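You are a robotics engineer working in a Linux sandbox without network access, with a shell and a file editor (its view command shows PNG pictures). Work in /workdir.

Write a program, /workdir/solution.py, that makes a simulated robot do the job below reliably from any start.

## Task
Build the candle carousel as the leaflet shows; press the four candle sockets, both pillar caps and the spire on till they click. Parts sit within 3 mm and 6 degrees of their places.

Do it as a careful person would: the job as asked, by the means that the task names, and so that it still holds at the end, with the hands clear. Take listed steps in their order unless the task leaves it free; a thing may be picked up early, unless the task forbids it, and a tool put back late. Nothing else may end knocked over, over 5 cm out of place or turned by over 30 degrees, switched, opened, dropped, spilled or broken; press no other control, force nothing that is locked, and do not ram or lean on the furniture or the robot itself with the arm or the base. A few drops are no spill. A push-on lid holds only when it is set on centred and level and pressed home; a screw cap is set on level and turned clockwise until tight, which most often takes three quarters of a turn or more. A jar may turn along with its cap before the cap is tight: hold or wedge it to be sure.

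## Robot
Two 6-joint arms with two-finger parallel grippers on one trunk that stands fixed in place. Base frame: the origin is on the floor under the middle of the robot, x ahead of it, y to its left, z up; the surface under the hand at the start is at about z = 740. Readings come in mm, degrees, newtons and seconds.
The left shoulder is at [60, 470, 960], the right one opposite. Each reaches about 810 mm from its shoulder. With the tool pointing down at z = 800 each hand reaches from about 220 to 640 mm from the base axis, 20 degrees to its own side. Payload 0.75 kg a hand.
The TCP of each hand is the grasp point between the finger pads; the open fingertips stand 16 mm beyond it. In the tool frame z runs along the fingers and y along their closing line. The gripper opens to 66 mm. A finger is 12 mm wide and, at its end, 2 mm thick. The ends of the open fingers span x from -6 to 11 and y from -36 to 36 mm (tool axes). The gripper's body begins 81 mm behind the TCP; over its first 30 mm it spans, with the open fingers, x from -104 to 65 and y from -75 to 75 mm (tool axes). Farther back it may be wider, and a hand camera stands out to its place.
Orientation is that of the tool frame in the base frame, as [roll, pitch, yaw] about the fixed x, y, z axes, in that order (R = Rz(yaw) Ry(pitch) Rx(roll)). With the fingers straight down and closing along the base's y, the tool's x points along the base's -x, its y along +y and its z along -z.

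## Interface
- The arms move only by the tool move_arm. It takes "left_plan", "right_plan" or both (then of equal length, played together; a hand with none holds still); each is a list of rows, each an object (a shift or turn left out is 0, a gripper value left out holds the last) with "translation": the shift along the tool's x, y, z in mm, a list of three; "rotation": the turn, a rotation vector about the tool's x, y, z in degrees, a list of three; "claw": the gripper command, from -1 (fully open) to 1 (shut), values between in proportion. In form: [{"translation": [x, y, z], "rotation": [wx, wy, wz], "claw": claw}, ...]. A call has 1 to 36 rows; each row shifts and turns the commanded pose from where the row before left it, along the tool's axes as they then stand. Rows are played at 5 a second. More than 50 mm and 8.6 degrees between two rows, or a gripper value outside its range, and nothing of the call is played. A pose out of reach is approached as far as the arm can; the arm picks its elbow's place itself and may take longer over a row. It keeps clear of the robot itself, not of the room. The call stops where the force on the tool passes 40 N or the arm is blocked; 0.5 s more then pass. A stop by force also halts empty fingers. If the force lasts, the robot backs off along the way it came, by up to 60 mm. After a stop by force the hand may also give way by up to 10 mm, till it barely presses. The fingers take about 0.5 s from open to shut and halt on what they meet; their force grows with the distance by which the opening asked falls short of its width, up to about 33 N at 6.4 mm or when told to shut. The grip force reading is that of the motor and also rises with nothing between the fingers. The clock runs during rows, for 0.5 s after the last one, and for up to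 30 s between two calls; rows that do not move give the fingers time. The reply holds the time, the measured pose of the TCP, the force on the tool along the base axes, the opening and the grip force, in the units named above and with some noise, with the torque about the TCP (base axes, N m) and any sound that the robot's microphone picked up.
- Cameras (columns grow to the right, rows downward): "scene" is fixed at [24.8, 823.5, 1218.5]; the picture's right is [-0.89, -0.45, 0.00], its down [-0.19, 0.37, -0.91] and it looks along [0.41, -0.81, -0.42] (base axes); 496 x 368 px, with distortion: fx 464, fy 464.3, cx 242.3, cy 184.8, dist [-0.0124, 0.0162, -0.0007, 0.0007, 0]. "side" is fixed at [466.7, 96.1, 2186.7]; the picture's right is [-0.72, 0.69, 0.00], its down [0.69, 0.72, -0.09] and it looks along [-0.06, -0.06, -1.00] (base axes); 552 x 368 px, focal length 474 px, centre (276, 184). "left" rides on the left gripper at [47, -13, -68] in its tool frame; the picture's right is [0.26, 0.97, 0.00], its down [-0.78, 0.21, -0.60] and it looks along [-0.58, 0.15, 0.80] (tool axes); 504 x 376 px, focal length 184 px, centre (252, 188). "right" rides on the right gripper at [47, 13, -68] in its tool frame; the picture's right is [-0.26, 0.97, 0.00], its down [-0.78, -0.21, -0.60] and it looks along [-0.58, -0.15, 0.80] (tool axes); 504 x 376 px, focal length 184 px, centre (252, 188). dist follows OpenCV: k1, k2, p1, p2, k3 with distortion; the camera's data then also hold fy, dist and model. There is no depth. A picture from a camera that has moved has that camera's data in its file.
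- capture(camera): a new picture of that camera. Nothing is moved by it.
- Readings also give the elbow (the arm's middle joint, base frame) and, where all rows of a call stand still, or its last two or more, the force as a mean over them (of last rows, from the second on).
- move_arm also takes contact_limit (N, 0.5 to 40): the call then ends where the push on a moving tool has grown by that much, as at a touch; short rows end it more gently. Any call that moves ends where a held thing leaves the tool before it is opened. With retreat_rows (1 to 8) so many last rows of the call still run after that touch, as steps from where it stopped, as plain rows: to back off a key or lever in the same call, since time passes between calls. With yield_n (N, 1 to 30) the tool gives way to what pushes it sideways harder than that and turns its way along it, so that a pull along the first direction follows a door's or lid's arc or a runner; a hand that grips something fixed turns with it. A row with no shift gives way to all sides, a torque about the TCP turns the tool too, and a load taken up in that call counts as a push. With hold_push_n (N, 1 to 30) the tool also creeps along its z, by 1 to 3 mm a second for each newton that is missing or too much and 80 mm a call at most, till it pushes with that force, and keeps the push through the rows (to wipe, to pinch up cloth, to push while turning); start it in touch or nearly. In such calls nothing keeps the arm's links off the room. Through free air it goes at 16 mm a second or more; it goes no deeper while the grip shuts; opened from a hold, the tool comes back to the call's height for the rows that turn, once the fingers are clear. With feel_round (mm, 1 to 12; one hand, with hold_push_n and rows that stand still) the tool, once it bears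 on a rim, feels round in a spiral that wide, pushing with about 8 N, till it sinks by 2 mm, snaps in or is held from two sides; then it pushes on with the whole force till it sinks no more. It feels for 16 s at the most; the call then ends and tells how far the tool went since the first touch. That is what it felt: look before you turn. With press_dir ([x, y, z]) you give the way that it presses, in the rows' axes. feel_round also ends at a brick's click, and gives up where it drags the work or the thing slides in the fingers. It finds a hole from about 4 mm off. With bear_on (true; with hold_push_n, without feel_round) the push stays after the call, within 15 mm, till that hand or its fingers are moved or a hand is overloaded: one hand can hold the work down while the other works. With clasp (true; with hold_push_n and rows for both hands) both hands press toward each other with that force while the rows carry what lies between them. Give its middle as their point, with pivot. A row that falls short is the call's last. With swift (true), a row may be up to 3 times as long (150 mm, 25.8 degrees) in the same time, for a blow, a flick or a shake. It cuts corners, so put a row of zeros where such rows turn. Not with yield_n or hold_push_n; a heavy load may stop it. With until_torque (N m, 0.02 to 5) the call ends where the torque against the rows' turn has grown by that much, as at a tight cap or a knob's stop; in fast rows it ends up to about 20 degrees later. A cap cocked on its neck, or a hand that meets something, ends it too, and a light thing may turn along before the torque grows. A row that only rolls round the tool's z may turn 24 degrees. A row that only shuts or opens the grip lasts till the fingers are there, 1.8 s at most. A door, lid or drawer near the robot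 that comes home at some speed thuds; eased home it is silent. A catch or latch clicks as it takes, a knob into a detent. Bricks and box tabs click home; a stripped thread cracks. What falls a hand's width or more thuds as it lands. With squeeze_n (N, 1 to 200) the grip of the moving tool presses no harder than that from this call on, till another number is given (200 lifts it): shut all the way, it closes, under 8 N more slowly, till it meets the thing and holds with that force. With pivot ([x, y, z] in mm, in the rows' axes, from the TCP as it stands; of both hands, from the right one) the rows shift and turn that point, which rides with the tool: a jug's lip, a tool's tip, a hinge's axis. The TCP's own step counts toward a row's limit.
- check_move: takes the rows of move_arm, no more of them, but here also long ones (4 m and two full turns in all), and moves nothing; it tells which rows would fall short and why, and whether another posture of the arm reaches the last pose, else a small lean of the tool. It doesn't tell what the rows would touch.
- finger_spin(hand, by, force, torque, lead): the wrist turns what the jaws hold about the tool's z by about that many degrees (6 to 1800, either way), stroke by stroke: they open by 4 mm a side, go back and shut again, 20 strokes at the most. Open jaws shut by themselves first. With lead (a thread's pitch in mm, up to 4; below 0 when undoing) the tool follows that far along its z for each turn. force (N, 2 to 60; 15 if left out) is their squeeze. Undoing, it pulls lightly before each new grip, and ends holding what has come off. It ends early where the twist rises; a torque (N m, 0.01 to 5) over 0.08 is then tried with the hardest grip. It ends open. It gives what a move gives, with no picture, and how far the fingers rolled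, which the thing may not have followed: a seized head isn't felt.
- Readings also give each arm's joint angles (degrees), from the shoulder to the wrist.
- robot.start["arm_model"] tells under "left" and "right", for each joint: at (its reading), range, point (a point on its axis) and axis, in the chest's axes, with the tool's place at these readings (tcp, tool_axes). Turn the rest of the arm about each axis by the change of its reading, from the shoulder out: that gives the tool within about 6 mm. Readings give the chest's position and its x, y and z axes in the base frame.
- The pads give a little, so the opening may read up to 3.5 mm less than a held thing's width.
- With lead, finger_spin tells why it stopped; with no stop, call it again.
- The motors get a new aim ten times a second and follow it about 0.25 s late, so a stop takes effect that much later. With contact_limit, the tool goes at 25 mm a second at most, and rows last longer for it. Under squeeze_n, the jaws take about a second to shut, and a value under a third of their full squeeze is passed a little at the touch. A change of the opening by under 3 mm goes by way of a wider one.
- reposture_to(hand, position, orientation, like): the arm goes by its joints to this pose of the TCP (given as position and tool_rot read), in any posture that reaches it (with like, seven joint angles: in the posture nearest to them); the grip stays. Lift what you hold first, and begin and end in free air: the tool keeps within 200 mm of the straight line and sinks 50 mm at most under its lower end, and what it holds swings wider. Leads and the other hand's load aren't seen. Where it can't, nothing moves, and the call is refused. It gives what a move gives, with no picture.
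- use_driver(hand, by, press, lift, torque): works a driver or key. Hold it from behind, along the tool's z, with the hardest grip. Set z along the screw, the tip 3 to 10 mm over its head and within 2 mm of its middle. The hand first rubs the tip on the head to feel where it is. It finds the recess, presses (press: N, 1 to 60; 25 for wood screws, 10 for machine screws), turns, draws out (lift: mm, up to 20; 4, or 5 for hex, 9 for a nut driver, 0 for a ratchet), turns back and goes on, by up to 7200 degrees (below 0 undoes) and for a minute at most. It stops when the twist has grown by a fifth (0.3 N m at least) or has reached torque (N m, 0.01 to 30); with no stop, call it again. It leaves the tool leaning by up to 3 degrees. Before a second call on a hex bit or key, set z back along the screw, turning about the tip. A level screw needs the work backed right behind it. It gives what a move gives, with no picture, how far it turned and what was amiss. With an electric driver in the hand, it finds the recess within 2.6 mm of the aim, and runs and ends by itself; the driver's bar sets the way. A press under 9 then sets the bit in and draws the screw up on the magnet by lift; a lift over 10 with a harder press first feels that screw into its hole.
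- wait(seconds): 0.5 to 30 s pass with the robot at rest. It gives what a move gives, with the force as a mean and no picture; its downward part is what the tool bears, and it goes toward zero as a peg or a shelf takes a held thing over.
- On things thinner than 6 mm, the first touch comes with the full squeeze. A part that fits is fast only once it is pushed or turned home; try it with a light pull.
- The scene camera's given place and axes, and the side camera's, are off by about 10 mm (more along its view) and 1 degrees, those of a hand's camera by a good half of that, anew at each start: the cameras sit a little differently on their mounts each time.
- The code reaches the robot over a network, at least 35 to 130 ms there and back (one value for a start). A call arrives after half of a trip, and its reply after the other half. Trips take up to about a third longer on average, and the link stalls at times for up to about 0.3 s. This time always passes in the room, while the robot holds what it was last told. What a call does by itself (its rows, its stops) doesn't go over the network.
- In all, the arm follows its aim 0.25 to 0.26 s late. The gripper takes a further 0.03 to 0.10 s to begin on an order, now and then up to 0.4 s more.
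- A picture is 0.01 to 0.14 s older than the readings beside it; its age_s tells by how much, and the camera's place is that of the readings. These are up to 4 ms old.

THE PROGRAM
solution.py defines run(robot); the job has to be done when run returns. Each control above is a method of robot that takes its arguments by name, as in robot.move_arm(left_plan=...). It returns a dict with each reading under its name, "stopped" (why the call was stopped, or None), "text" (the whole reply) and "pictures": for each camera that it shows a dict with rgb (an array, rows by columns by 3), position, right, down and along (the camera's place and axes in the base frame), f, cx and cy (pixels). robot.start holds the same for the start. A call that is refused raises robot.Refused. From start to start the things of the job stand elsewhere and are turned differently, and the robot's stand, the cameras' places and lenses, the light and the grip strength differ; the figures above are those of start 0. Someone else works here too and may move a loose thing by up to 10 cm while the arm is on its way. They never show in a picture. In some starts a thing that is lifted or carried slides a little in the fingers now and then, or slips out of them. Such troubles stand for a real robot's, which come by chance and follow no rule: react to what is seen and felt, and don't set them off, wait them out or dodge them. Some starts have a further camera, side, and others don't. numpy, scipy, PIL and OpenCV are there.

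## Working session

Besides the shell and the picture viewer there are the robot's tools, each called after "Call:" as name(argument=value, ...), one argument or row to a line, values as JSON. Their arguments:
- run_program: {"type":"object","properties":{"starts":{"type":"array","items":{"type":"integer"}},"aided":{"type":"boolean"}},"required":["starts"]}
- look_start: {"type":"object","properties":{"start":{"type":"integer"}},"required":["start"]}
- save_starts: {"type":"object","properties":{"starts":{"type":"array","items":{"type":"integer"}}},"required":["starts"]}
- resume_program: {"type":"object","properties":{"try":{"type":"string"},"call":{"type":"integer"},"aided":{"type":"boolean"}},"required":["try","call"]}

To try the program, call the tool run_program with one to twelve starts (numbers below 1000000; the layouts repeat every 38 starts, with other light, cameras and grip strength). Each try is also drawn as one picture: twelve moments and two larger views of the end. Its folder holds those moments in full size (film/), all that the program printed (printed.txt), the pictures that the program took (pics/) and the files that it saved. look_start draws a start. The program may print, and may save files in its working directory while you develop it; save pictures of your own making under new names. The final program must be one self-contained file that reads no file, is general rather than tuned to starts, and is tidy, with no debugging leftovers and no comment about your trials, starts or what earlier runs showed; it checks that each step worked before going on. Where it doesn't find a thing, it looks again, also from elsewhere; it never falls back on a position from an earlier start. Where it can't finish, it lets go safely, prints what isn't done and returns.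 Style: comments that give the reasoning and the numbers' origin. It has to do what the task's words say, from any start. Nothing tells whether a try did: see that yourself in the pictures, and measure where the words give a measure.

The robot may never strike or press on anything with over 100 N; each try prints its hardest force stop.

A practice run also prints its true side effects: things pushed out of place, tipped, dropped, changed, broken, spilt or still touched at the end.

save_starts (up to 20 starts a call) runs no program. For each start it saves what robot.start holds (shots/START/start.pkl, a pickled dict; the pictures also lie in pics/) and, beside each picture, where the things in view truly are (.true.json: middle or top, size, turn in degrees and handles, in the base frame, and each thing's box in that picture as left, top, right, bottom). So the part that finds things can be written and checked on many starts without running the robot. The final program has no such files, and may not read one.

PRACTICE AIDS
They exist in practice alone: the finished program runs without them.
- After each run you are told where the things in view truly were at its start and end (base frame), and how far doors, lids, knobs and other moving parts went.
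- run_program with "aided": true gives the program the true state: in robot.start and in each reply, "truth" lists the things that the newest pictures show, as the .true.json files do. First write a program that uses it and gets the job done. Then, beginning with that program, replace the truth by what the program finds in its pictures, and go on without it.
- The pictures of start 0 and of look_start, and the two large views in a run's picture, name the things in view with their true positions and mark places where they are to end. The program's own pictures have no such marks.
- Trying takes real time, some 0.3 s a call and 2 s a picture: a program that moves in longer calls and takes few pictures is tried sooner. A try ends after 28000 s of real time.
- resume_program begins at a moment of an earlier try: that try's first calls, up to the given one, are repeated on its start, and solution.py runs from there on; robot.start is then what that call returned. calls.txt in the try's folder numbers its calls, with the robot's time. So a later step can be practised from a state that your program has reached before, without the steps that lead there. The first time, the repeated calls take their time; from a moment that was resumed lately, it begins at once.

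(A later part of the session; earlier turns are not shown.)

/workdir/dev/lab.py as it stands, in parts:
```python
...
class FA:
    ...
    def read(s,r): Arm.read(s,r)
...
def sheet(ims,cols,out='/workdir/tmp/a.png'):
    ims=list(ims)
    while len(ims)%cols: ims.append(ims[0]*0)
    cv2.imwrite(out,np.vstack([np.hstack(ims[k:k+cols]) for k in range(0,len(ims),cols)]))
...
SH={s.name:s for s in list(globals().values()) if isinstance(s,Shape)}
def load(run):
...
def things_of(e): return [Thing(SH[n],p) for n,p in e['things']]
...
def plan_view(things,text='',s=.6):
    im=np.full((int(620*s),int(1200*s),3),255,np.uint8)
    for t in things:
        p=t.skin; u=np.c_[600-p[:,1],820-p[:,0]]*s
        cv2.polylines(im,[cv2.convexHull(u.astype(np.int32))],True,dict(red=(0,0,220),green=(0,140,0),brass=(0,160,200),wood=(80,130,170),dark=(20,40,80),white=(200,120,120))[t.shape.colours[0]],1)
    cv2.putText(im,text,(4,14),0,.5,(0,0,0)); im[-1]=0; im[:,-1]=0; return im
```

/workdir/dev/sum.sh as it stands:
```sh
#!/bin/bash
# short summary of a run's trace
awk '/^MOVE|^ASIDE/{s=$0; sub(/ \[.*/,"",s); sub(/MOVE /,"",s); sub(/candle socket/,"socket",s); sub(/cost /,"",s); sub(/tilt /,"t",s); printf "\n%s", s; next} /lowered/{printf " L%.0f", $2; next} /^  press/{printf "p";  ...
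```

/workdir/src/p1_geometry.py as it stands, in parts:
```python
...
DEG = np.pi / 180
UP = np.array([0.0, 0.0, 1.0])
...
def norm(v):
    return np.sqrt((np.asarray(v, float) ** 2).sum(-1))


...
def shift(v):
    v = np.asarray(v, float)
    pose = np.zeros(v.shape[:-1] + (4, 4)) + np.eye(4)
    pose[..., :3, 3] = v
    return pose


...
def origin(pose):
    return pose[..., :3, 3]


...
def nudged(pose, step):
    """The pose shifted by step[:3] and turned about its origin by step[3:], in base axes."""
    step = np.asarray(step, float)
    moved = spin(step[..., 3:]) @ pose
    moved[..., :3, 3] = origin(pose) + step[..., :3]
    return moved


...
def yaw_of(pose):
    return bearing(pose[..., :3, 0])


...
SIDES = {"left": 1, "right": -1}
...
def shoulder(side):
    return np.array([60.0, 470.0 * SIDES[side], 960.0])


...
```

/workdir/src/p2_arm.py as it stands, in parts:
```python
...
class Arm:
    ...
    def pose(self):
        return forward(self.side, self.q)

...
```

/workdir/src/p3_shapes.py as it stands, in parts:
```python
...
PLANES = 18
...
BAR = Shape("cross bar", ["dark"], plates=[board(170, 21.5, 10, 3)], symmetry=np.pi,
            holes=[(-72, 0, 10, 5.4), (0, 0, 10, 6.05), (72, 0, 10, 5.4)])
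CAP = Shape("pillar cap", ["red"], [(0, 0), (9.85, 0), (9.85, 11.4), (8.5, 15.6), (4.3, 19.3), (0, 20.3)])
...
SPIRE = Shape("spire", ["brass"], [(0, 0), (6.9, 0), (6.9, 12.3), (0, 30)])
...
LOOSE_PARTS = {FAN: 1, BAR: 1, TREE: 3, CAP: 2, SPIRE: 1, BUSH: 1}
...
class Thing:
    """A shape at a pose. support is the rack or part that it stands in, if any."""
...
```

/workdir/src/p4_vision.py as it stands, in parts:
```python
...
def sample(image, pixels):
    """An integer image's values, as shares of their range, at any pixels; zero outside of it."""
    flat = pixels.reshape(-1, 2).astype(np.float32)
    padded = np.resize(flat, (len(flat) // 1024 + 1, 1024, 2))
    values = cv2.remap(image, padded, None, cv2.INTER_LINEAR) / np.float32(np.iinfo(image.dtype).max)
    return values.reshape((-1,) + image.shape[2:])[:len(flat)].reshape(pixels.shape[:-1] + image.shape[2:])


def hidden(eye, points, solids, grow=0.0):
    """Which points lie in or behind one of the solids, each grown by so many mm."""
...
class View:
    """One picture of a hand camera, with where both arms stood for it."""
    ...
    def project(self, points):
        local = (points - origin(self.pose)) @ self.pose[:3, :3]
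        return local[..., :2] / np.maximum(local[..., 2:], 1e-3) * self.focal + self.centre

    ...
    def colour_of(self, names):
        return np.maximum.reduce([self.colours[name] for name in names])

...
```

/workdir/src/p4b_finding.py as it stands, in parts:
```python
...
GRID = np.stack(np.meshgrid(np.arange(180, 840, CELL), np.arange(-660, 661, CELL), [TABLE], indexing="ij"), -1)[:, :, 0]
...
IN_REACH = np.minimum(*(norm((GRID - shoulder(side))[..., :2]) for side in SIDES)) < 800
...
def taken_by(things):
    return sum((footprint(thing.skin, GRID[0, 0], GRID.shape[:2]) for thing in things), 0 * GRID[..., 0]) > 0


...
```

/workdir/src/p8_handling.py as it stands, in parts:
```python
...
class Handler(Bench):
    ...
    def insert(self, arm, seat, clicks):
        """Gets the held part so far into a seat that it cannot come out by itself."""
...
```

View /workdir/runs/016_start76/film.png

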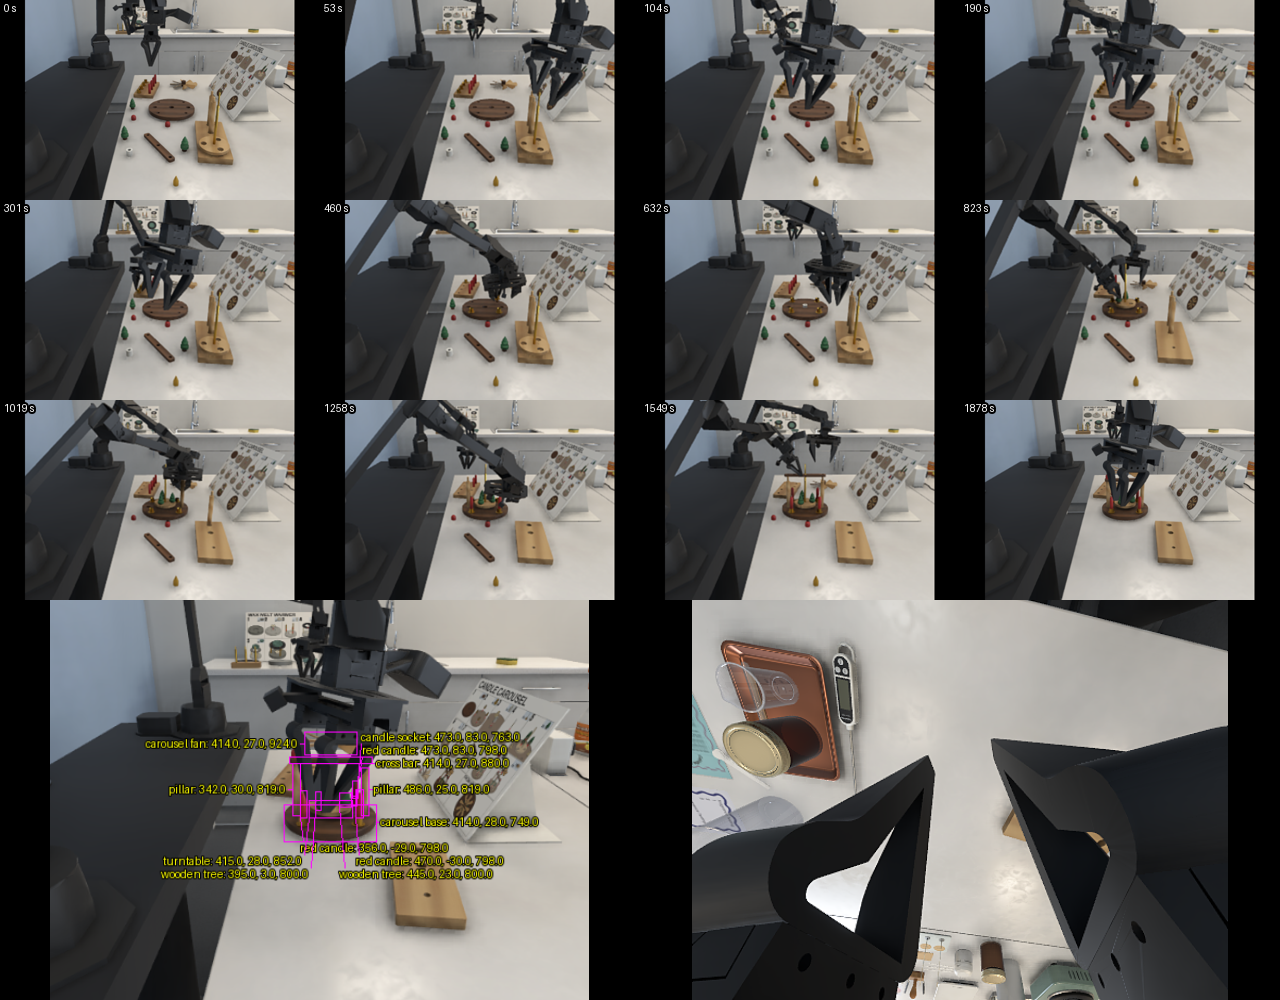

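```bash
cd /workdir && python - <<'EOF'
import sys; sys.path.insert(0,'/workdir/dev')
from lab import *
ims=[]
for s in (81,96,78):
    L=load(f'016_start{s}'); T0=things_of([e for e in L if e['things']][4]); T=things_of(L[-1])
    ims+=[plan_view(T0,str(s),.55),plan_view(T,str(s),.55)]
    print(s,[(t.shape.name,origin(t.pose).round(),round(yaw_of(t.pose)/DEG)) for t in T if t.shape in (CAP,BAR,SPIRE)])
sheet(ims,2)
EOF
for s in 81 96; do grep "candidate pillar cap" runs/016_start$s/trace.txt; done; grep "candidate cross" runs/016_start78/trace.txt
```

```text
81 [('cross bar', array([468.,   9., 875.]), 95), ('pillar cap', array([460.,  81., 885.]), -97), ('pillar cap', array([ 687., -131.,  740.]), 0), ('spire', array([ 684., -185.,  741.]), 0)]
96 [('cross bar', array([429.,  32., 875.]), 162), ('pillar cap', array([497.,   9., 885.]), 9), ('pillar cap', array([ 734., -212.,  741.]), 0), ('spire', array([ 488., -297.,  738.]), 0)]
78 [('cross bar', array([ 612., -367.,  741.]), 85), ('pillar cap', array([ 436., -217.,  740.]), -10), ('pillar cap', array([ 485., -341.,  738.]), 0), ('spire', array([ 371., -261.,  740.]), 0)]
    candidate pillar cap [336.9 -239.4 739.8] 0.62 0.66 3
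    candidate pillar cap [686.9 -130.4 740.4] 0.44 0.36 4
    candidate pillar cap [388.4 432.3 740.0] 0.19 0.11 4
    candidate pillar cap [397.1 466.3 739.9] 0.16 0.03 4
    candidate pillar cap [408.4 332.0 739.9] 0.16 0.06 4
    candidate pillar cap [735.1 -211.9 740.3] 0.55 0.51 4
    candidate pillar cap [621.0 -349.7 740.9] 0.45 0.63 4
    candidate pillar cap [426.3 495.8 739.8] 0.15 0.05 4
    candidate pillar cap [430.1 542.0 740.1] 0.15 0.01 4
    candidate pillar cap [446.3 407.8 740.2] 0.13 -0.00 4
    candidate cross bar [425.7 -304.2 738.9] 0.80 0.67 4
    candidate cross bar [420.4 -332.5 739.1] 0.54 0.33 4
    candidate cross bar [438.6 -233.3 739.7] 0.52 0.38 4
    candidate cross bar [612.1 -367.0 741.0] 0.36 0.67 4
```

View /workdir/tmp/a.png

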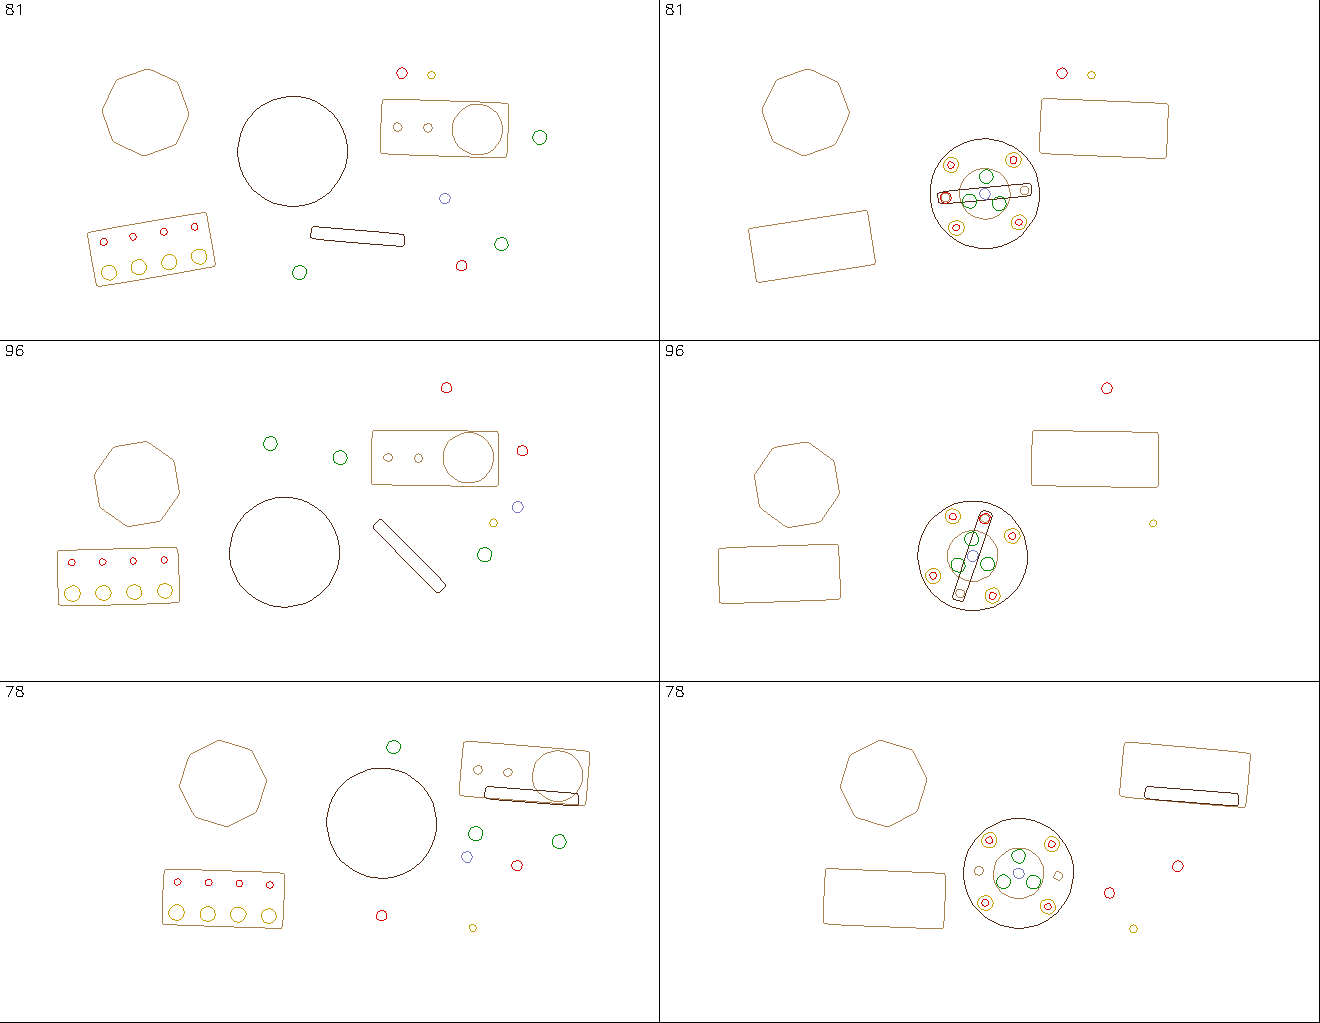

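```bash
cd /workdir && cat > tmp/caps.py <<'EOF'
import sys; sys.path.insert(0,'/workdir/dev')
from lab import *
import json, lab
lab.TRACE=lambda *a:0
from scipy.optimize import least_squares
class FV(View):
    def __init__(s,p):
        s.rgb=np.ascontiguousarray(p['rgb'],np.uint8); s.focal=p['f']; s.centre=np.array([p['cx'],p['cy']])-.5; s.fingers=np.zeros((0,PLANES,4))
        s.pose=shift(p['position']); s.pose[:3,:3]=np.array([p['right'],p['down'],p['along']]).T
    def shows(s,P,margin=0):
        u=s.project(P); return ((u>2)&(u<np.array(s.rgb.shape[1::-1])-3)).all(-1)
out={}; ims=[]
for s in range(38):
    st=pickle.load(open(f'/workdir/shots/{s}/start.pkl','rb')); V=[]
    for c in ('scene','side','left','right'):
        if c not in st['pictures']: continue
        v=FV(st['pictures'][c])
        if c in SIDES:
            A={x:FA(x) for x in SIDES}
            for a in A.values(): a.read(st)
            v=View(A[c],st['pictures'][c],list(A.values()))
        T=json.load(open(f'/workdir/shots/{s}/pics/000_{c}.true.json'))['things']; H,W=v.rgb.shape[:2]
        T=[t for t in T if t.get('box') and t['size'][0]<30 and t['size'][2]<80 and min(t['box'][:2])>1 and t['box'][2]<W-2 and t['box'][3]<H-2]
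        if len(T)<3: continue
        P=np.array([t['centre'] for t in T]); U=np.array([np.reshape(t['box'],(2,2)).mean(0) for t in T])-.5; p0=v.pose
        def res(x):
            v.pose=nudged(p0,x*[10,10,10,.03,.03,.03]); return np.r_[(v.project(P)-U).ravel(),x*.5]
        res(least_squares(res,np.zeros(6),loss='soft_l1').x); V.append(v)
    R,depth=pickle.load(open(f'/workdir/tmp/inv_syn_{s}.pkl','rb')); things=[Thing(SH[n],p) for n,p,_ in R if SH[n] not in (CAP,SPIRE)]
    free=(cv2.dilate(taken_by(things).astype(np.uint8),np.ones((11,11)))==0)&IN_REACH&(abs(GRID[...,1])<520)&(GRID[...,0]>240); o=[]
    for sh,n in ((CAP,2),(SPIRE,1)):
        tot=np.zeros(free.sum()); cnt=tot+.3; P=GRID[free]+8*UP; S=np.concatenate([t.solids for t in things])
        for v in V:
            ok=v.shows(P); ok[ok]=~np.concatenate([hidden(origin(v.pose),c,S,5) for c in np.array_split(P[ok],20)]); tot+=ok*sample(v.colour_of(sh.colours),v.project(P)); cnt+=ok
        m=np.zeros(free.shape,np.float32); m[free]=tot/cnt; m=cv2.GaussianBlur(m,(0,0),1.2)-cv2.GaussianBlur(m,(0,0),5)
        for k in range(n):
            c=np.unravel_index(m.argmax(),m.shape); o.append((sh.name,GRID[c],m[c])); m[norm(GRID-GRID[c])<45]=0
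    out[s]=o; d=lambda p:min(norm((p-shoulder(x))[:2]) for x in SIDES)
    print(s,len(V),' '.join('(%d,%d)d%d/%.1f'%(*p[:2],d(p),q) for n,p,q in o),'others %d'%max(d(origin(t.pose)) for t in things if t.shape in LOOSE_PARTS))
pickle.dump(out,open('/workdir/tmp/caps.pkl','wb'))
EOF
python tmp/caps.py
```

```text
0 3 (416,-112)d504/0.6 (284,-56)d470/0.6 (416,-420)d359/0.1 others 490
1 4 (272,72)d450/0.6 (416,128)d493/0.6 (648,-304)d610/0.3 others 697
2 4 (488,-344)d446/0.6 (396,-96)d502/0.6 (376,-260)d379/0.2 others 735
3 4 (424,-380)d374/0.6 (332,64)d488/0.6 (388,-260)d389/0.2 others 524
4 4 (580,-400)d524/0.6 (600,-48)d685/0.6 (404,-192)d442/0.3 others 701
5 4 (336,-244)d356/0.6 (684,-140)d705/0.4 (672,-172)d680/0.1 others 581
6 4 (448,-364)d402/0.5 (344,136)d438/0.5 (524,-112)d586/0.2 others 680
7 4 (368,-68)d506/0.6 (364,76)d497/0.5 (468,-76)d567/0.3 others 692
8 4 (388,116)d482/0.6 (440,-304)d414/0.6 (396,-252)d400/0.2 others 579
9 4 (632,-112)d674/0.6 (436,-372)d388/0.5 (392,-264)d390/0.3 others 703
10 4 (400,-192)d439/0.7 (344,-40)d515/0.6 (444,-360)d399/0.2 others 530
11 4 (336,104)d458/0.6 (656,120)d691/0.3 (480,-220)d488/0.3 others 525
12 4 (468,-200)d489/0.6 (460,232)d465/0.5 (548,-372)d497/0.3 others 528
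13 4 (588,-56)d670/0.6 (408,160)d466/0.5 (344,-256)d355/0.3 others 569
14 4 (432,-304)d407/0.6 (308,72)d468/0.6 (344,-316)d323/0.3 others 736
15 4 (376,-60)d517/0.6 (396,-172)d449/0.4 (324,-88)d464/0.2 others 611
16 4 (340,156)d420/0.6 (384,-148)d456/0.3 (648,-196)d648/0.1 others 532
17 4 (456,-156)d505/0.6 (664,-340)d617/0.5 (580,-24)d685/0.2 others 712
18 4 (384,-12)d561/0.7 (388,-316)d362/0.7 (636,-352)d587/0.4 others 713
19 3 (472,-200)d492/0.6 (336,-392)d286/0.6 (272,-136)d395/0.3 others 618
20 4 (624,-344)d577/0.6 (740,-204)d730/0.4 (492,-292)d467/0.3 others 712
21 4 (360,-232)d382/0.6 (352,-124)d452/0.4 (572,-80)d643/0.2 others 639
22 4 (424,-320)d393/0.6 (332,-132)d433/0.5 (504,-364)d456/0.4 others 515
23 4 (396,-320)d367/0.6 (456,-156)d505/0.6 (396,-188)d438/0.2 others 578
24 4 (452,-352)d409/0.6 (280,-140)d396/0.6 (432,-480)d372/0.3 others 663
25 4 (400,76)d520/0.5 (440,160)d490/0.5 (436,-4)d598/0.2 others 571
26 4 (376,-36)d536/0.7 (356,-384)d308/0.6 (396,-172)d449/0.3 others 581
27 4 (384,-276)d377/0.6 (328,80)d473/0.5 (480,-240)d478/0.3 others 691
28 3 (280,-20)d500/0.6 (320,-324)d298/0.3 (612,-140)d643/0.2 others 701
29 4 (472,-224)d479/0.6 (336,-116)d448/0.4 (544,-344)d500/0.2 others 629
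30 4 (380,-52)d526/0.7 (308,-16)d517/0.6 (400,124)d485/0.3 others 537
31 4 (344,-112)d456/0.6 (396,-40)d545/0.6 (392,-80)d512/0.2 others 679
32 4 (324,212)d369/0.6 (324,76)d474/0.6 (340,-56)d499/0.2 others 517
33 4 (620,-64)d691/0.6 (712,-340)d664/0.5 (500,-196)d518/0.3 others 707
34 3 (632,-160)d650/0.5 (404,-456)d344/0.3 (428,-368)d381/0.3 others 605
35 4 (336,-204)d383/0.7 (340,-268)d345/0.5 (472,-368)d424/0.4 others 609
36 4 (276,-4)d513/0.6 (712,-188)d710/0.6 (424,-160)d478/0.3 others 727
37 4 (340,-112)d454/0.6 (304,48)d487/0.5 (436,-308)d409/0.3 others 503
```

```bash
cd /workdir && for s in 79 81 96 109 90 101 78; do echo == $s; dev/sum.sh 016_start$s | tr -d '\n' | sed 's/\(socket\|bush\|turntable\|tree\|pillar\|candle\|cross bar\|pillar cap\|fan\|spire\) \(left\|right\)/\n\1 \2/g' | grep -v "^ *!" | sed 's/ *!#[0-9]* TROUBLE the [a-z ]*/ !/g; s/ *!#.*//; s/ #.*//; s/ left /L/; s/ right /R/; s/[0-9]*\.[0-9][0-9] t/ /; s/ snap/S/g' | tr '\n' ';'; echo; done
```

```text
== 79
socketR 38.. L1pppSpp.;socketL 22... L3ppSpp.;socketL 22. L2pppSpp.;socketL 0. L1pppSpp.;bushR 22.. L2. L10.;turntableR 30...... !.. L-0.. L11.;treeL 38.. L6.;treeR 38.. L-3. L6.;treeR 46.. L7.;pillarR 54.. L2... L-2... L-3..... L13.;pillarR 22.. L13.;candleR 46. L15.;candleL 46.. L15.;candleL 22.. L-0. L16.;candleL 0. L16.;cross barR 30. L-2... L34. L17.;pillar capL 12..S L8p.;pillar capR 12... L-0ppSpp.;fanL 30.. L41.;spireR 30.....S L8p.;
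== 81
cross barR1.80 L-0 L7;socketL 38.... L2pppSpp.;socketL 22. L2pppSpp.;socketL 22. L2ppppSpp.;socketL 0. L3pppSpp.;bushR 22.. L10.;turntableR 30.... L12.;treeL 38.. L8.;treeR 38.. L7.;treeR 46.. L1. L1. L1. L6.;pillarR 46... L2... L2. L2.. L3 !.. L-1... L2. L1... L-1 !.. L12.;pillarR 22.. L11.;candleL 12... L14;candleR 38. L15.;candleL 22.. L15.;candleL 30.. L16.;candleL 12. L15.;cross barR 12 L-0;cross barL 22.. L35.. L-3. L17.;pillar capR 38... L-2.S L8p.;
== 96
treeR7.35 L-3 L8;socketL 30.. L2ppSpp.;socketL 12.. L4pSpp.;socketL 12. L6Spp.;socketL 0. L2ppSpp.;bushR 22. L2. L10.;turntableR 30.... L11.;treeL 38.. L8.;treeR 38.. L7.;treeR 46... L8.;pillarR 30... L14.;pillarR 30.. L2. L13.;candleL 0. L15;candleR 22.. L15.;candleL 22. L15.;candleL 0. L1.. L15.;candleL 12.. L15.;cross barR 12 L1;cross barL 30.. L34.. L18.;pillar capR 30..S L8p.;
== 109
treeL1.50 L-2 L6;socketR 30. L2pppSpp.;socketL 22..... L1pppppppSp.;socketL 22.. L4pSpp.;socketL 0. L2ppSpp.;bushR 12. L10.;turntableR 22.. L11.;treeL 38.. L6.;treeR 46. L9.;pillarR1.57 L-1;treeR 46. L6.;pillarR 38.. L2.. L-3. L0.. L2 !.. L2. L2.. L2. L3 !.. L13.;pillarR 22.. L11.;candleR 46. L15.;candleL 30.. L16.;candleL 30. L1. L16.;candleL 12. L15.;cross barR 22.. L37. L18.;pillar capR 30..S L8p.;pillar capR 38..S L8p.;fanL 30. L40.;spireR 22..S L8p.;
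== 90
treeR13.90 L-0 L6;socketL 38.. L2pppSpp.;socketL 22.. L2pppSpp.;socketL 22. L2pppSpp.;socketL 0. L2ppppSpp.;bushR 30.. L10.;turntableR 30.. L11.;treeL 38.. L9.;treeR 46.. L9.;treeR 38.. L7.;pillarR 54.. L13.;pillarR 22.. L2.. L13.;candleL 12. L16;candleR 38.. L15.;candleL 22. L16.;candleL 30... L15.;candleL 0.. L15.;cross barR 38... L34. L18.;pillar capL 12...S L8p.;pillar capR 12.S L8p.;fanL 30.. L40.;spireR 38...S L7p.;
== 101
treeR1.56 L0ASIDE ;spireR2.05 L3ASIDE ;pillar capL1.48 L1 L6;socketL 38.. L2ppSpp.;socketL 22. L2pppSpp.;socketL 22. L2ppppppppS.;socketL 12. L2pppSpp.;bushR 30.. L2. L10.;turntableR 38.. L9.;treeR 38.. L6.;treeR 46.. L0. L6.;treeR 38.. L6.;pillarR 54.. L1. L1. L-2.... L1 !.. L1.. L3. L3.... L2 !. L13.;pillarR 46. L13.;candleL 12. L15;candleR 38.. L-0.. L2. L3. L1 !. L15.;candleL 46.. L1... L15.;candleL 22. L15.;candleL 12. L16.;cross barR 38.. L1. L5. L33.. L18.;pillar capL 38.. L7Spp.;pillar capL 12.. L7Spp.;fanL 30 !;fanL 30. L40.;spireR 38.. L-2. L7Spp.;
== 78
pillar capR1.70 L-5 L6;socketR 30. L1pppSpp.;socketL 30.. L1pppSpp.;socketL 30.. L2ppSpp.;socketL 12. L3pppSpp.;bushR 12. L10.;turntableR 22.. L11.;treeR 46.. L7.;treeR 46.. L2. L7.;treeR 54.. L7.;pillarR 38.. L13.;pillarR 22. L12.;candleR 46.. L15.;candleL 38.. L16.;candleL 46. L15.;candleL 12.. L-1. L-2. L14.;
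```

```bash
cd /workdir && sed -n '/#97 /,/#133 /p' runs/016_start109/trace.txt | grep "MOVE\|gauge\|lowered\|viewp\|TROU\|left$\|carrier" | cut -c1-130 | tr '\n' '~' | sed 's/ left~//g; s/~   gauge/ G/g' | tr '~' '\n' | cut -c1-170
```

```text
  #97   carrier [-0.2 0.5 0.4 0.2 0.3 -0.4] 0.88 G 0.46 [85.9 89.6] off [-1.0 -0.0 9.9] lean 0.08 [0.1 0.2 0.7 -1.2 -0.3 -1.3]
  lowered 6.19 of 6 [0.6 1.1 -6.2] False 10.49
  #99   carrier [0.2 0.1 0.5 -0.3 0.4 0.2] 0.86 G 0.63 [91.5 89.5] off [0.0 -1.0 0.5] lean 1.20 None
MOVE pillar right cost 3.33 tilt 38 [609.6 -247.0 745.7] [424.7 47.3 758.2] final
  viewpoint right 2.00 181.14 0.00
   carrier [0.6 -0.6 0.6 0.2 0.2 0.0] 0.90
  viewpoint left 2.57 182.48 0.00
  #103   carrier [0.4 -0.2 -0.2 0.1 0.3 -0.0] 0.86 G 0.28 [93.2 96.2] off [-3.6 1.8 13.7] lean 0.41 [1.8 0.1 2.7 0.4 0.2 1.0]
  #105   carrier [0.5 0.4 0.2 0.1 0.4 0.2] 0.86 G 0.27 [90.9 97.4] off [-1.1 -1.6 17.3] lean 0.69 [-0.4 -0.0 -0.0 -0.2 0.3 -0.1]
  lowered 1.73 of 13 [0.3 0.7 -1.7] False 5.15
  #107   carrier [0.5 -0.4 0.2 0.0 0.4 0.3] 0.84 G 0.26 [93.4 97.4] off [-1.3 -3.1 14.9] lean 1.66 [0.3 0.0 -0.0 -0.1 -0.0 -0.2]
  #109   carrier [0.7 0.2 0.1 0.1 0.3 0.0] 0.87 G 0.25 [90.9 97.9] off [-0.7 -1.2 16.3] lean 0.44 [-0.0 -0.0 -0.0 0.5 0.0 0.7]
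  lowered -2.56 of 13 [0.1 0.2 2.6] False 2.37
  #111   carrier [0.7 -0.3 0.0 0.0 0.3 -0.0] 0.85 G 0.28 [91.5 96.9] off [-1.7 -1.7 17.8] lean 1.18 [0.2 0.0 -0.1 0.8 -0.1 1.1]
  lowered 0.32 of 13 [0.4 0.9 -0.3] False 2.74
  #113   carrier [0.3 0.3 0.2 0.1 0.4 0.2] 0.87 G 0.26 [91.0 97.4] off [-0.9 -2.6 13.2] lean 2.30 [0.1 0.0 0.0 -0.1 -0.1 -0.1]
  #115   carrier [0.8 -0.2 0.3 0.1 0.3 -0.0] 0.85 G 0.30 [89.8 97.9] off [-0.8 -0.9 18.8] lean 0.30 [-0.2 -0.0 0.0 -0.6 0.1 -0.8]
  lowered 2.36 of 13 [1.2 0.4 -2.4] False 10.00
TROUBLE the pillar does not go in
  viewpoint left 2.75 191.89 0.00
  #117   carrier [0.8 -0.1 -0.1 0.1 0.4 0.1] 0.85 G 0.31 [90.1 96.7] off [-2.3 -1.0 16.0] lean 0.62 [0.6 0.1 0.1 -0.1 0.3 -0.3]
  #119   carrier [0.5 -0.1 0.2 0.1 0.4 0.3] 0.86 G 0.32 [87.7 95.4] off [-1.7 -0.5 18.1] lean 0.55 [-0.5 -0.0 -0.8 0.0 0.2 0.2]
  lowered 2.09 of 13 [0.6 0.6 -2.1] False 7.84
  #121   carrier [0.7 0.1 -0.4 0.1 0.4 -0.1] 0.84 G 0.33 [91.0 97.3] off [-1.8 -0.8 17.7] lean 1.43 [0.2 0.0 0.8 -0.5 0.2 -0.6]
  lowered 1.59 of 13 [0.9 1.0 -1.6] False 7.34
  #123   carrier [0.6 -0.0 -0.0 0.1 0.3 0.2] 0.83 G 0.34 [89.5 95.3] off [-1.4 -1.1 18.4] lean 2.35 [-0.0 -0.0 -0.1 -0.2 0.1 -0.2]
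  #125   carrier [0.7 0.0 0.1 0.1 0.4 -0.1] 0.85 G 0.31 [86.9 97.3] off [-0.9 -2.0 18.1] lean 0.30 [-0.1 -0.0 0.0 -0.5 0.0 -0.6]
  lowered 2.31 of 13 [0.3 0.3 -2.3] False 9.46
  #127   carrier [0.4 0.0 0.2 0.1 0.4 0.2] 0.85 G 0.33 [87.8 95.9] off [-1.5 -0.4 18.7] lean 0.83 [0.1 0.0 -0.0 0.1 -0.0 0.1]
  lowered 2.65 of 13 [0.9 -0.2 -2.7] False 3.93
TROUBLE the pillar does not go in
  viewpoint left 3.17 233.26 0.00
  #129   carrier [0.6 0.1 -0.0 0.0 0.3 -0.1] 0.84 G 0.22 [90.5 97.1] off [-1.4 -1.2 16.0] lean 0.64 [-0.3 -0.1 0.1 0.8 0.2 1.0]
  #131   carrier [1.0 -0.4 -0.2 0.1 0.3 0.1] 0.85 G 0.23 [91.6 98.1] off [-2.2 0.7 17.8] lean 0.46 [-0.2 0.0 -0.8 0.1 -0.0 0.1]
  lowered 13.08 of 13 [1.1 1.1 -13.1] False 11.06
  #133
```

```bash
cd /workdir && sed -n '/#105 /,/#106 /p;/#109 /,/#110 /p;/#115 /,/#116 /p;/#119 /,/#120 /p;/#125 /,/#126 /p;/#127 /,/#128 /p;/#131 /,/#132 /p' runs/016_start109/trace.txt | grep "inch\|lowered" | sed 's/inch right//' | cut -c1-90
```

```text
     want [1.1 1.6 0.0] step [-0.2 5.5 4.6] miss [-1.1 -1.1 -1.9]
     want [-1.1 -1.1 -1.9] step [-1.2 -1.5 4.9] miss [-0.7 -0.8 -2.0]
     want [-0.7 -0.8 -2.0] step [0.3 -0.0 0.4] miss [-0.6 -0.5 -1.8]
     want [-0.6 -0.5 -1.8] step [-0.0 0.2 -0.2] miss [-0.4 0.0 -1.8]
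     want [-0.4 0.0 -1.8] step [0.4 0.1 -4.2] miss [-0.3 -0.4 -1.7]
     want [-0.3 -0.4 -1.7] step [0.8 -0.6 -0.2] miss [0.1 0.1 -0.3]
     want [0.1 0.1 -2.0] step [0.9 1.5 -2.9] miss [0.5 0.1 -0.1]
     want [0.5 0.1 -1.8] step [0.6 0.1 -1.5] miss [0.4 -0.2 -1.9]
     want [0.4 -0.2 -3.6] step [0.6 0.2 -1.8] miss [0.3 -0.4 -1.6]
     want [0.3 -0.4 -3.3] step [0.0 0.2 -1.8] miss [-0.1 -0.7 -0.9]
     want [-0.1 -0.7 -2.6] step [-0.8 -1.9 1.4] miss [-0.3 -0.7 -2.5]
  lowered 1.73 of 13 [0.3 0.7 -1.7] False 5.15
     want [0.7 1.2 0.0] step [2.1 3.2 4.6] miss [-0.7 -0.9 -2.8]
     want [-0.7 -0.9 -2.8] step [0.1 0.0 -3.2] miss [-0.7 -1.2 -1.4]
     want [-0.7 -1.2 -1.4] step [-0.7 -1.6 6.2] miss [0.1 0.0 -0.1]
     want [-0.3 0.4 -1.7] step [0.3 1.0 -7.5] miss [-0.2 -0.2 -0.9]
     want [-0.2 -0.2 -2.6] step [1.0 0.7 -0.8] miss [-0.1 -0.2 -2.5]
  lowered -2.56 of 13 [0.1 0.2 2.6] False 2.37
     want [0.8 0.9 -0.8] step [3.1 2.2 3.8] miss [0.2 -0.5 -0.0]
     want [0.2 0.2 -1.7] step [0.2 -1.0 -3.5] miss [0.4 -0.5 -0.7]
     want [0.4 -0.5 -2.4] step [0.7 1.3 0.2] miss [0.4 -0.4 -1.0]
     want [0.4 -0.4 -2.7] step [0.4 0.4 -2.3] miss [0.6 0.1 -0.5]
     want [0.6 0.1 -2.2] step [0.0 0.3 -1.3] miss [0.5 0.2 0.0]
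     want [0.5 0.2 -1.7] step [0.1 0.2 -1.7] miss [-0.0 0.1 -1.2]
     want [-0.0 0.1 -2.9] step [-0.4 0.9 -1.8] miss [-1.2 -0.4 -2.8]
  lowered 2.36 of 13 [1.2 0.4 -2.4] False 10.00
     want [1.7 0.5 -0.1] step [5.3 1.1 4.6] miss [-0.4 -1.1 -1.2]
     want [-0.4 -1.1 -1.2] step [-2.0 -0.8 3.6] miss [-0.3 -0.0 -0.8]
     want [-0.3 -0.0 -1.7] step [0.5 1.3 -5.9] miss [-0.3 -0.6 -1.7]
     want [-0.3 -0.6 -3.4] step [1.0 0.6 -1.9] miss [-0.1 -0.3 0.0]
     want [-0.1 -0.3 -1.7] step [-0.6 -1.6 1.4] miss [-0.2 -0.7 -1.3]
     want [-0.2 -0.7 -3.0] step [1.0 2.1 -5.2] miss [0.0 -0.1 0.2]
     want [0.0 -0.1 -1.5] step [-0.7 -1.9 2.2] miss [-0.3 -0.8 -1.2]
     want [-0.3 -0.8 -2.9] step [-0.0 -0.9 -2.0] miss [-0.5 -0.8 -2.4]
     want [-0.5 -0.8 -4.1] step [0.7 2.7 -5.5] miss [-0.6 -0.6 -4.0]
  lowered 2.09 of 13 [0.6 0.6 -2.1] False 7.84
     want [0.9 2.0 -0.1] step [2.5 4.0 4.6] miss [-0.6 -0.8 -2.0]
     want [-0.6 -0.8 -2.0] step [-1.0 -1.4 3.8] miss [-0.7 -0.4 -1.4]
     want [-0.7 -0.4 -1.4] step [0.1 0.5 -2.6] miss [-0.6 -0.4 -1.4]
     want [-0.6 -0.4 -1.4] step [0.0 -0.0 -0.0] miss [-0.6 -0.4 -1.3]
     want [-0.6 -0.4 -1.3] step [0.0 0.0 0.0] miss [-0.6 -0.3 -1.2]
     want [-0.7 -0.0 -4.0] step [1.1 -1.0 -4.8] miss [-0.4 -1.9 -3.1]
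     want [-0.4 -1.9 -4.8] step [-1.5 0.1 -3.5] miss [-0.2 -1.0 -1.6]
     want [-0.2 -1.0 -3.3] step [1.7 -0.7 -1.0] miss [0.2 -0.6 -2.0]
     want [0.2 -0.6 -3.7] step [0.1 -0.8 -2.3] miss [0.5 -0.4 -1.7]
     want [0.5 -0.4 -3.4] step [0.9 2.7 2.8] miss [0.2 0.1 -2.5]
     want [0.2 0.1 -4.2] step [-1.5 1.2 -1.3] miss [-0.3 -0.3 -4.0]
  lowered 2.31 of 13 [0.3 0.3 -2.3] False 9.46
     want [1.5 0.4 -0.7] step [4.9 1.2 4.1] miss [0.5 0.1 0.0]
     want [-0.2 0.2 -1.7] step [-1.9 -0.4 -3.9] miss [-0.5 -0.3 -0.9]
     want [-0.5 -0.3 -2.6] step [-1.0 0.5 -2.7] miss [-0.3 0.2 -0.3]
     want [-0.3 0.2 -2.0] step [1.5 -0.8 -1.4] miss [-0.5 -0.9 -0.8]
     want [-0.5 -0.9 -2.5] step [-0.6 0.4 -1.2] miss [-0.9 -0.4 -1.7]
     want [-0.9 -0.4 -3.4] step [-0.9 0.3 -2.1] miss [-1.0 -0.3 -1.6]
     want [-1.0 -0.3 -3.3] step [-0.1 0.3 -1.2] miss [-0.9 0.2 -2.6]
  lowered 2.65 of 13 [0.9 -0.2 -2.7] False 3.93
     want [2.2 -0.7 -0.0] step [5.6 -0.0 4.6] miss [-0.2 -0.5 -0.8]
     want [-0.2 -0.5 -1.7] step [-1.1 -0.6 -3.3] miss [-0.4 -0.8 -1.1]
     want [-0.4 -0.8 -2.8] step [-0.2 1.6 -0.5] miss [-0.2 0.1 0.6]
     want [-0.2 0.1 -1.1] step [-0.8 -0.2 -1.5] miss [-0.3 -0.1 -1.2]
     want [-0.3 -0.1 -2.9] step [0.4 1.1 -1.2] miss [0.1 0.6 0.1]
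     want [0.1 0.6 -1.6] step [0.0 0.2 -1.1] miss [-0.3 0.2 -0.8]
     want [-0.3 0.2 -2.5] step [0.1 0.8 -2.1] miss [-0.3 -0.2 -0.3]
     want [-0.3 -0.2 -4.3] step [0.3 0.8 -3.7] miss [-0.2 -0.4 0.1]
     want [-0.2 -0.4 -1.6] step [0.1 -2.0 3.7] miss [-0.2 -0.4 -1.1]
     want [-0.2 -0.4 -2.8] step [0.5 -0.9 -1.6] miss [-0.1 0.0 -0.9]
     want [-0.1 0.0 -2.6] step [-0.4 0.0 -2.9] miss [-0.2 -0.4 -2.5]
     want [-0.2 -0.4 -4.2] step [-0.0 3.0 -6.2] miss [-0.3 -0.6 -2.3]
     want [-0.3 -0.6 -4.0] step [0.1 0.4 -1.8] miss [-1.1 -1.1 -4.0]
  lowered 13.08 of 13 [1.1 1.1 -13.1] False 11.06
```

```bash
cd /workdir && grep -B9 -m1 "lowered -[45]" runs/016_start78/trace.txt | cut -c1-110;  grep -B7 -m1 "lowered -[23]" runs/016_start96/trace.txt | cut -c1-110; grep -B7 -m1 "lowered -[12]" runs/016_start76/trace.txt | cut -c1-110; sed -n '/MOVE turnt/,/PLACED/p' runs/016_start79/trace.txt | grep "gauge\|lowered\|shut" | cut -c1-120; grep -A1 "^  leg" runs/016_start101/trace.txt | cut -c1-60
```

```text
  #26 right
   measure pillar cap 0.67 [-0.3 -0.1 0.3] 0.95
   measure pillar cap 0.68 [0.0 0.0 -0.0] 0.97
    inch right want [-0.8 0.0 -3.6] step [-0.1 -0.2 -3.2] miss [0.1 -0.1 -1.0]
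  shut 18.50 moved [-0.2 -0.3 -0.2]
  travel right [432.3 -219.7 768.7] gap 15.00 miss [-0.6 -1.0 -2.2 -0.4 0.2 0.2]
    inch right want [-0.7 -1.2 -4.0] step [0.7 0.4 -2.9] miss [-1.2 -1.7 -3.5]
    inch right want [-1.2 -1.7 -7.5] step [-2.5 -1.7 -7.1] miss [-3.6 -3.1 -4.6]
    inch right want [-3.6 -3.1 -6.3] step [-2.4 -1.6 -4.4] miss [-4.1 -3.2 -5.8]
  lowered -5.27 of 0 [4.1 3.2 5.3] False 20.83
    inch right want [0.4 0.1 -2.7] step [0.4 -0.2 -3.5] miss [0.3 0.0 -0.3]
  shut 19.40 moved [-0.9 1.2 -0.3]
  travel right [555.2 -429.3 785.5] gap 14.43 miss [-1.4 1.6 1.2 0.1 0.3 0.1]
    inch right want [-1.6 1.6 -1.7] step [-3.5 4.4 3.5] miss [-0.6 1.5 0.6]
    inch right want [-0.6 1.5 -1.1] step [0.3 0.9 0.5] miss [-0.3 0.9 -1.2]
    inch right want [-0.3 0.9 -2.9] step [-3.3 0.9 -8.4] miss [-0.2 -0.3 -2.5]
    inch right want [-0.2 -0.3 -4.2] step [0.9 -2.1 -7.9] miss [-0.4 -0.3 -3.9]
  lowered -2.88 of 0 [0.4 0.3 2.9] False 11.90
   measure base 0.85 [0.2 0.3 0.4] 0.99
  travel left [445.8 20.2 782.1] gap 32.32 miss [0.6 -0.6 3.1 -0.1 -0.3 -0.2]
  #25 left
   measure base 0.78 [-0.0 -0.1 -0.3] 0.93
    inch left want [0.7 -0.7 -4.0] step [2.3 -3.7 0.5] miss [-0.6 1.0 -1.7]
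    inch left want [-0.6 1.0 -3.4] step [0.2 0.2 -4.0] miss [-1.0 1.3 -2.4]
    inch left want [-1.0 1.3 -4.1] step [-0.2 -0.4 -1.9] miss [-1.0 1.7 -3.0]
  lowered -1.82 of 6 [1.0 -1.7 1.8] False 2.37
  shut 7.00 moved [1.0 0.1 0.3]
   gauge 0.59 [88.5 72.6] off [-5.5 -0.1 13.8] lean 0.05 [0.8 0.0 -1.4 0.5 -0.7 0.9]
   gauge 0.59 [86.5 74.0] off [-3.0 -2.0 13.6] lean 0.70 [-0.1 -0.0 0.1 -0.1 0.1 -0.1]
   gauge 0.59 [84.4 75.3] off [-1.2 -3.4 13.5] lean 0.54 [0.2 0.1 -0.2 0.0 -0.1 -0.0]
   gauge 0.59 [87.0 77.5] off [-1.2 -1.8 13.1] lean 0.36 [0.1 -0.0 -0.1 -0.0 -0.1 -0.0]
   gauge 0.59 [88.1 75.3] off [-1.4 -2.2 13.4] lean 0.10 [0.2 0.0 -0.2 0.0 -0.1 0.0]
   gauge 0.64 [85.2 76.2] off [-1.4 -2.0 11.6] lean 0.73 [-0.1 0.0 0.3 0.0 0.1 -0.1]
   gauge 0.60 [87.6 81.5] off [-2.1 -2.1 11.7] lean 0.78 [-0.4 -0.1 0.3 0.1 0.2 0.2]
   gauge 0.63 [90.2 76.7] off [-1.1 -1.5 14.1] lean 0.28 [0.0 0.0 -0.0 0.0 -0.0 -0.0]
  lowered -0.06 of 11 [1.4 1.4 0.1] False 4.00
   gauge 0.64 [89.0 78.3] off [-0.5 -1.2 13.6] lean 1.32 [-0.2 -0.0 0.2 0.2 0.1 0.3]
   gauge 0.63 [89.5 78.7] off [-1.6 -1.6 14.2] lean 0.34 [0.4 0.0 -0.1 -0.0 -0.2 -0.1]
  lowered 11.01 of 11 [2.9 3.3 -11.0] False 8.41
   gauge 0.54 [90.8 60.0] off [0.6 0.3 -0.1] lean 0.11 None
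  leg [12.0 10.4 4.7] 2.19 11.53
  leg [19.2 17.3 6.3] 6.04 10.31
  leg [24.6 20.9 7.3] 8.00 10.12
  leg [30.0 23.8 7.7] 8.00 10.51
  leg [28.9 20.7 8.0] 8.00 8.61
  leg [32.6 20.7 8.3] 8.00 9.19
  leg [31.2 18.8 8.5] 8.00 9.78
  viewpoint left 2.25 208.09 0.00
```

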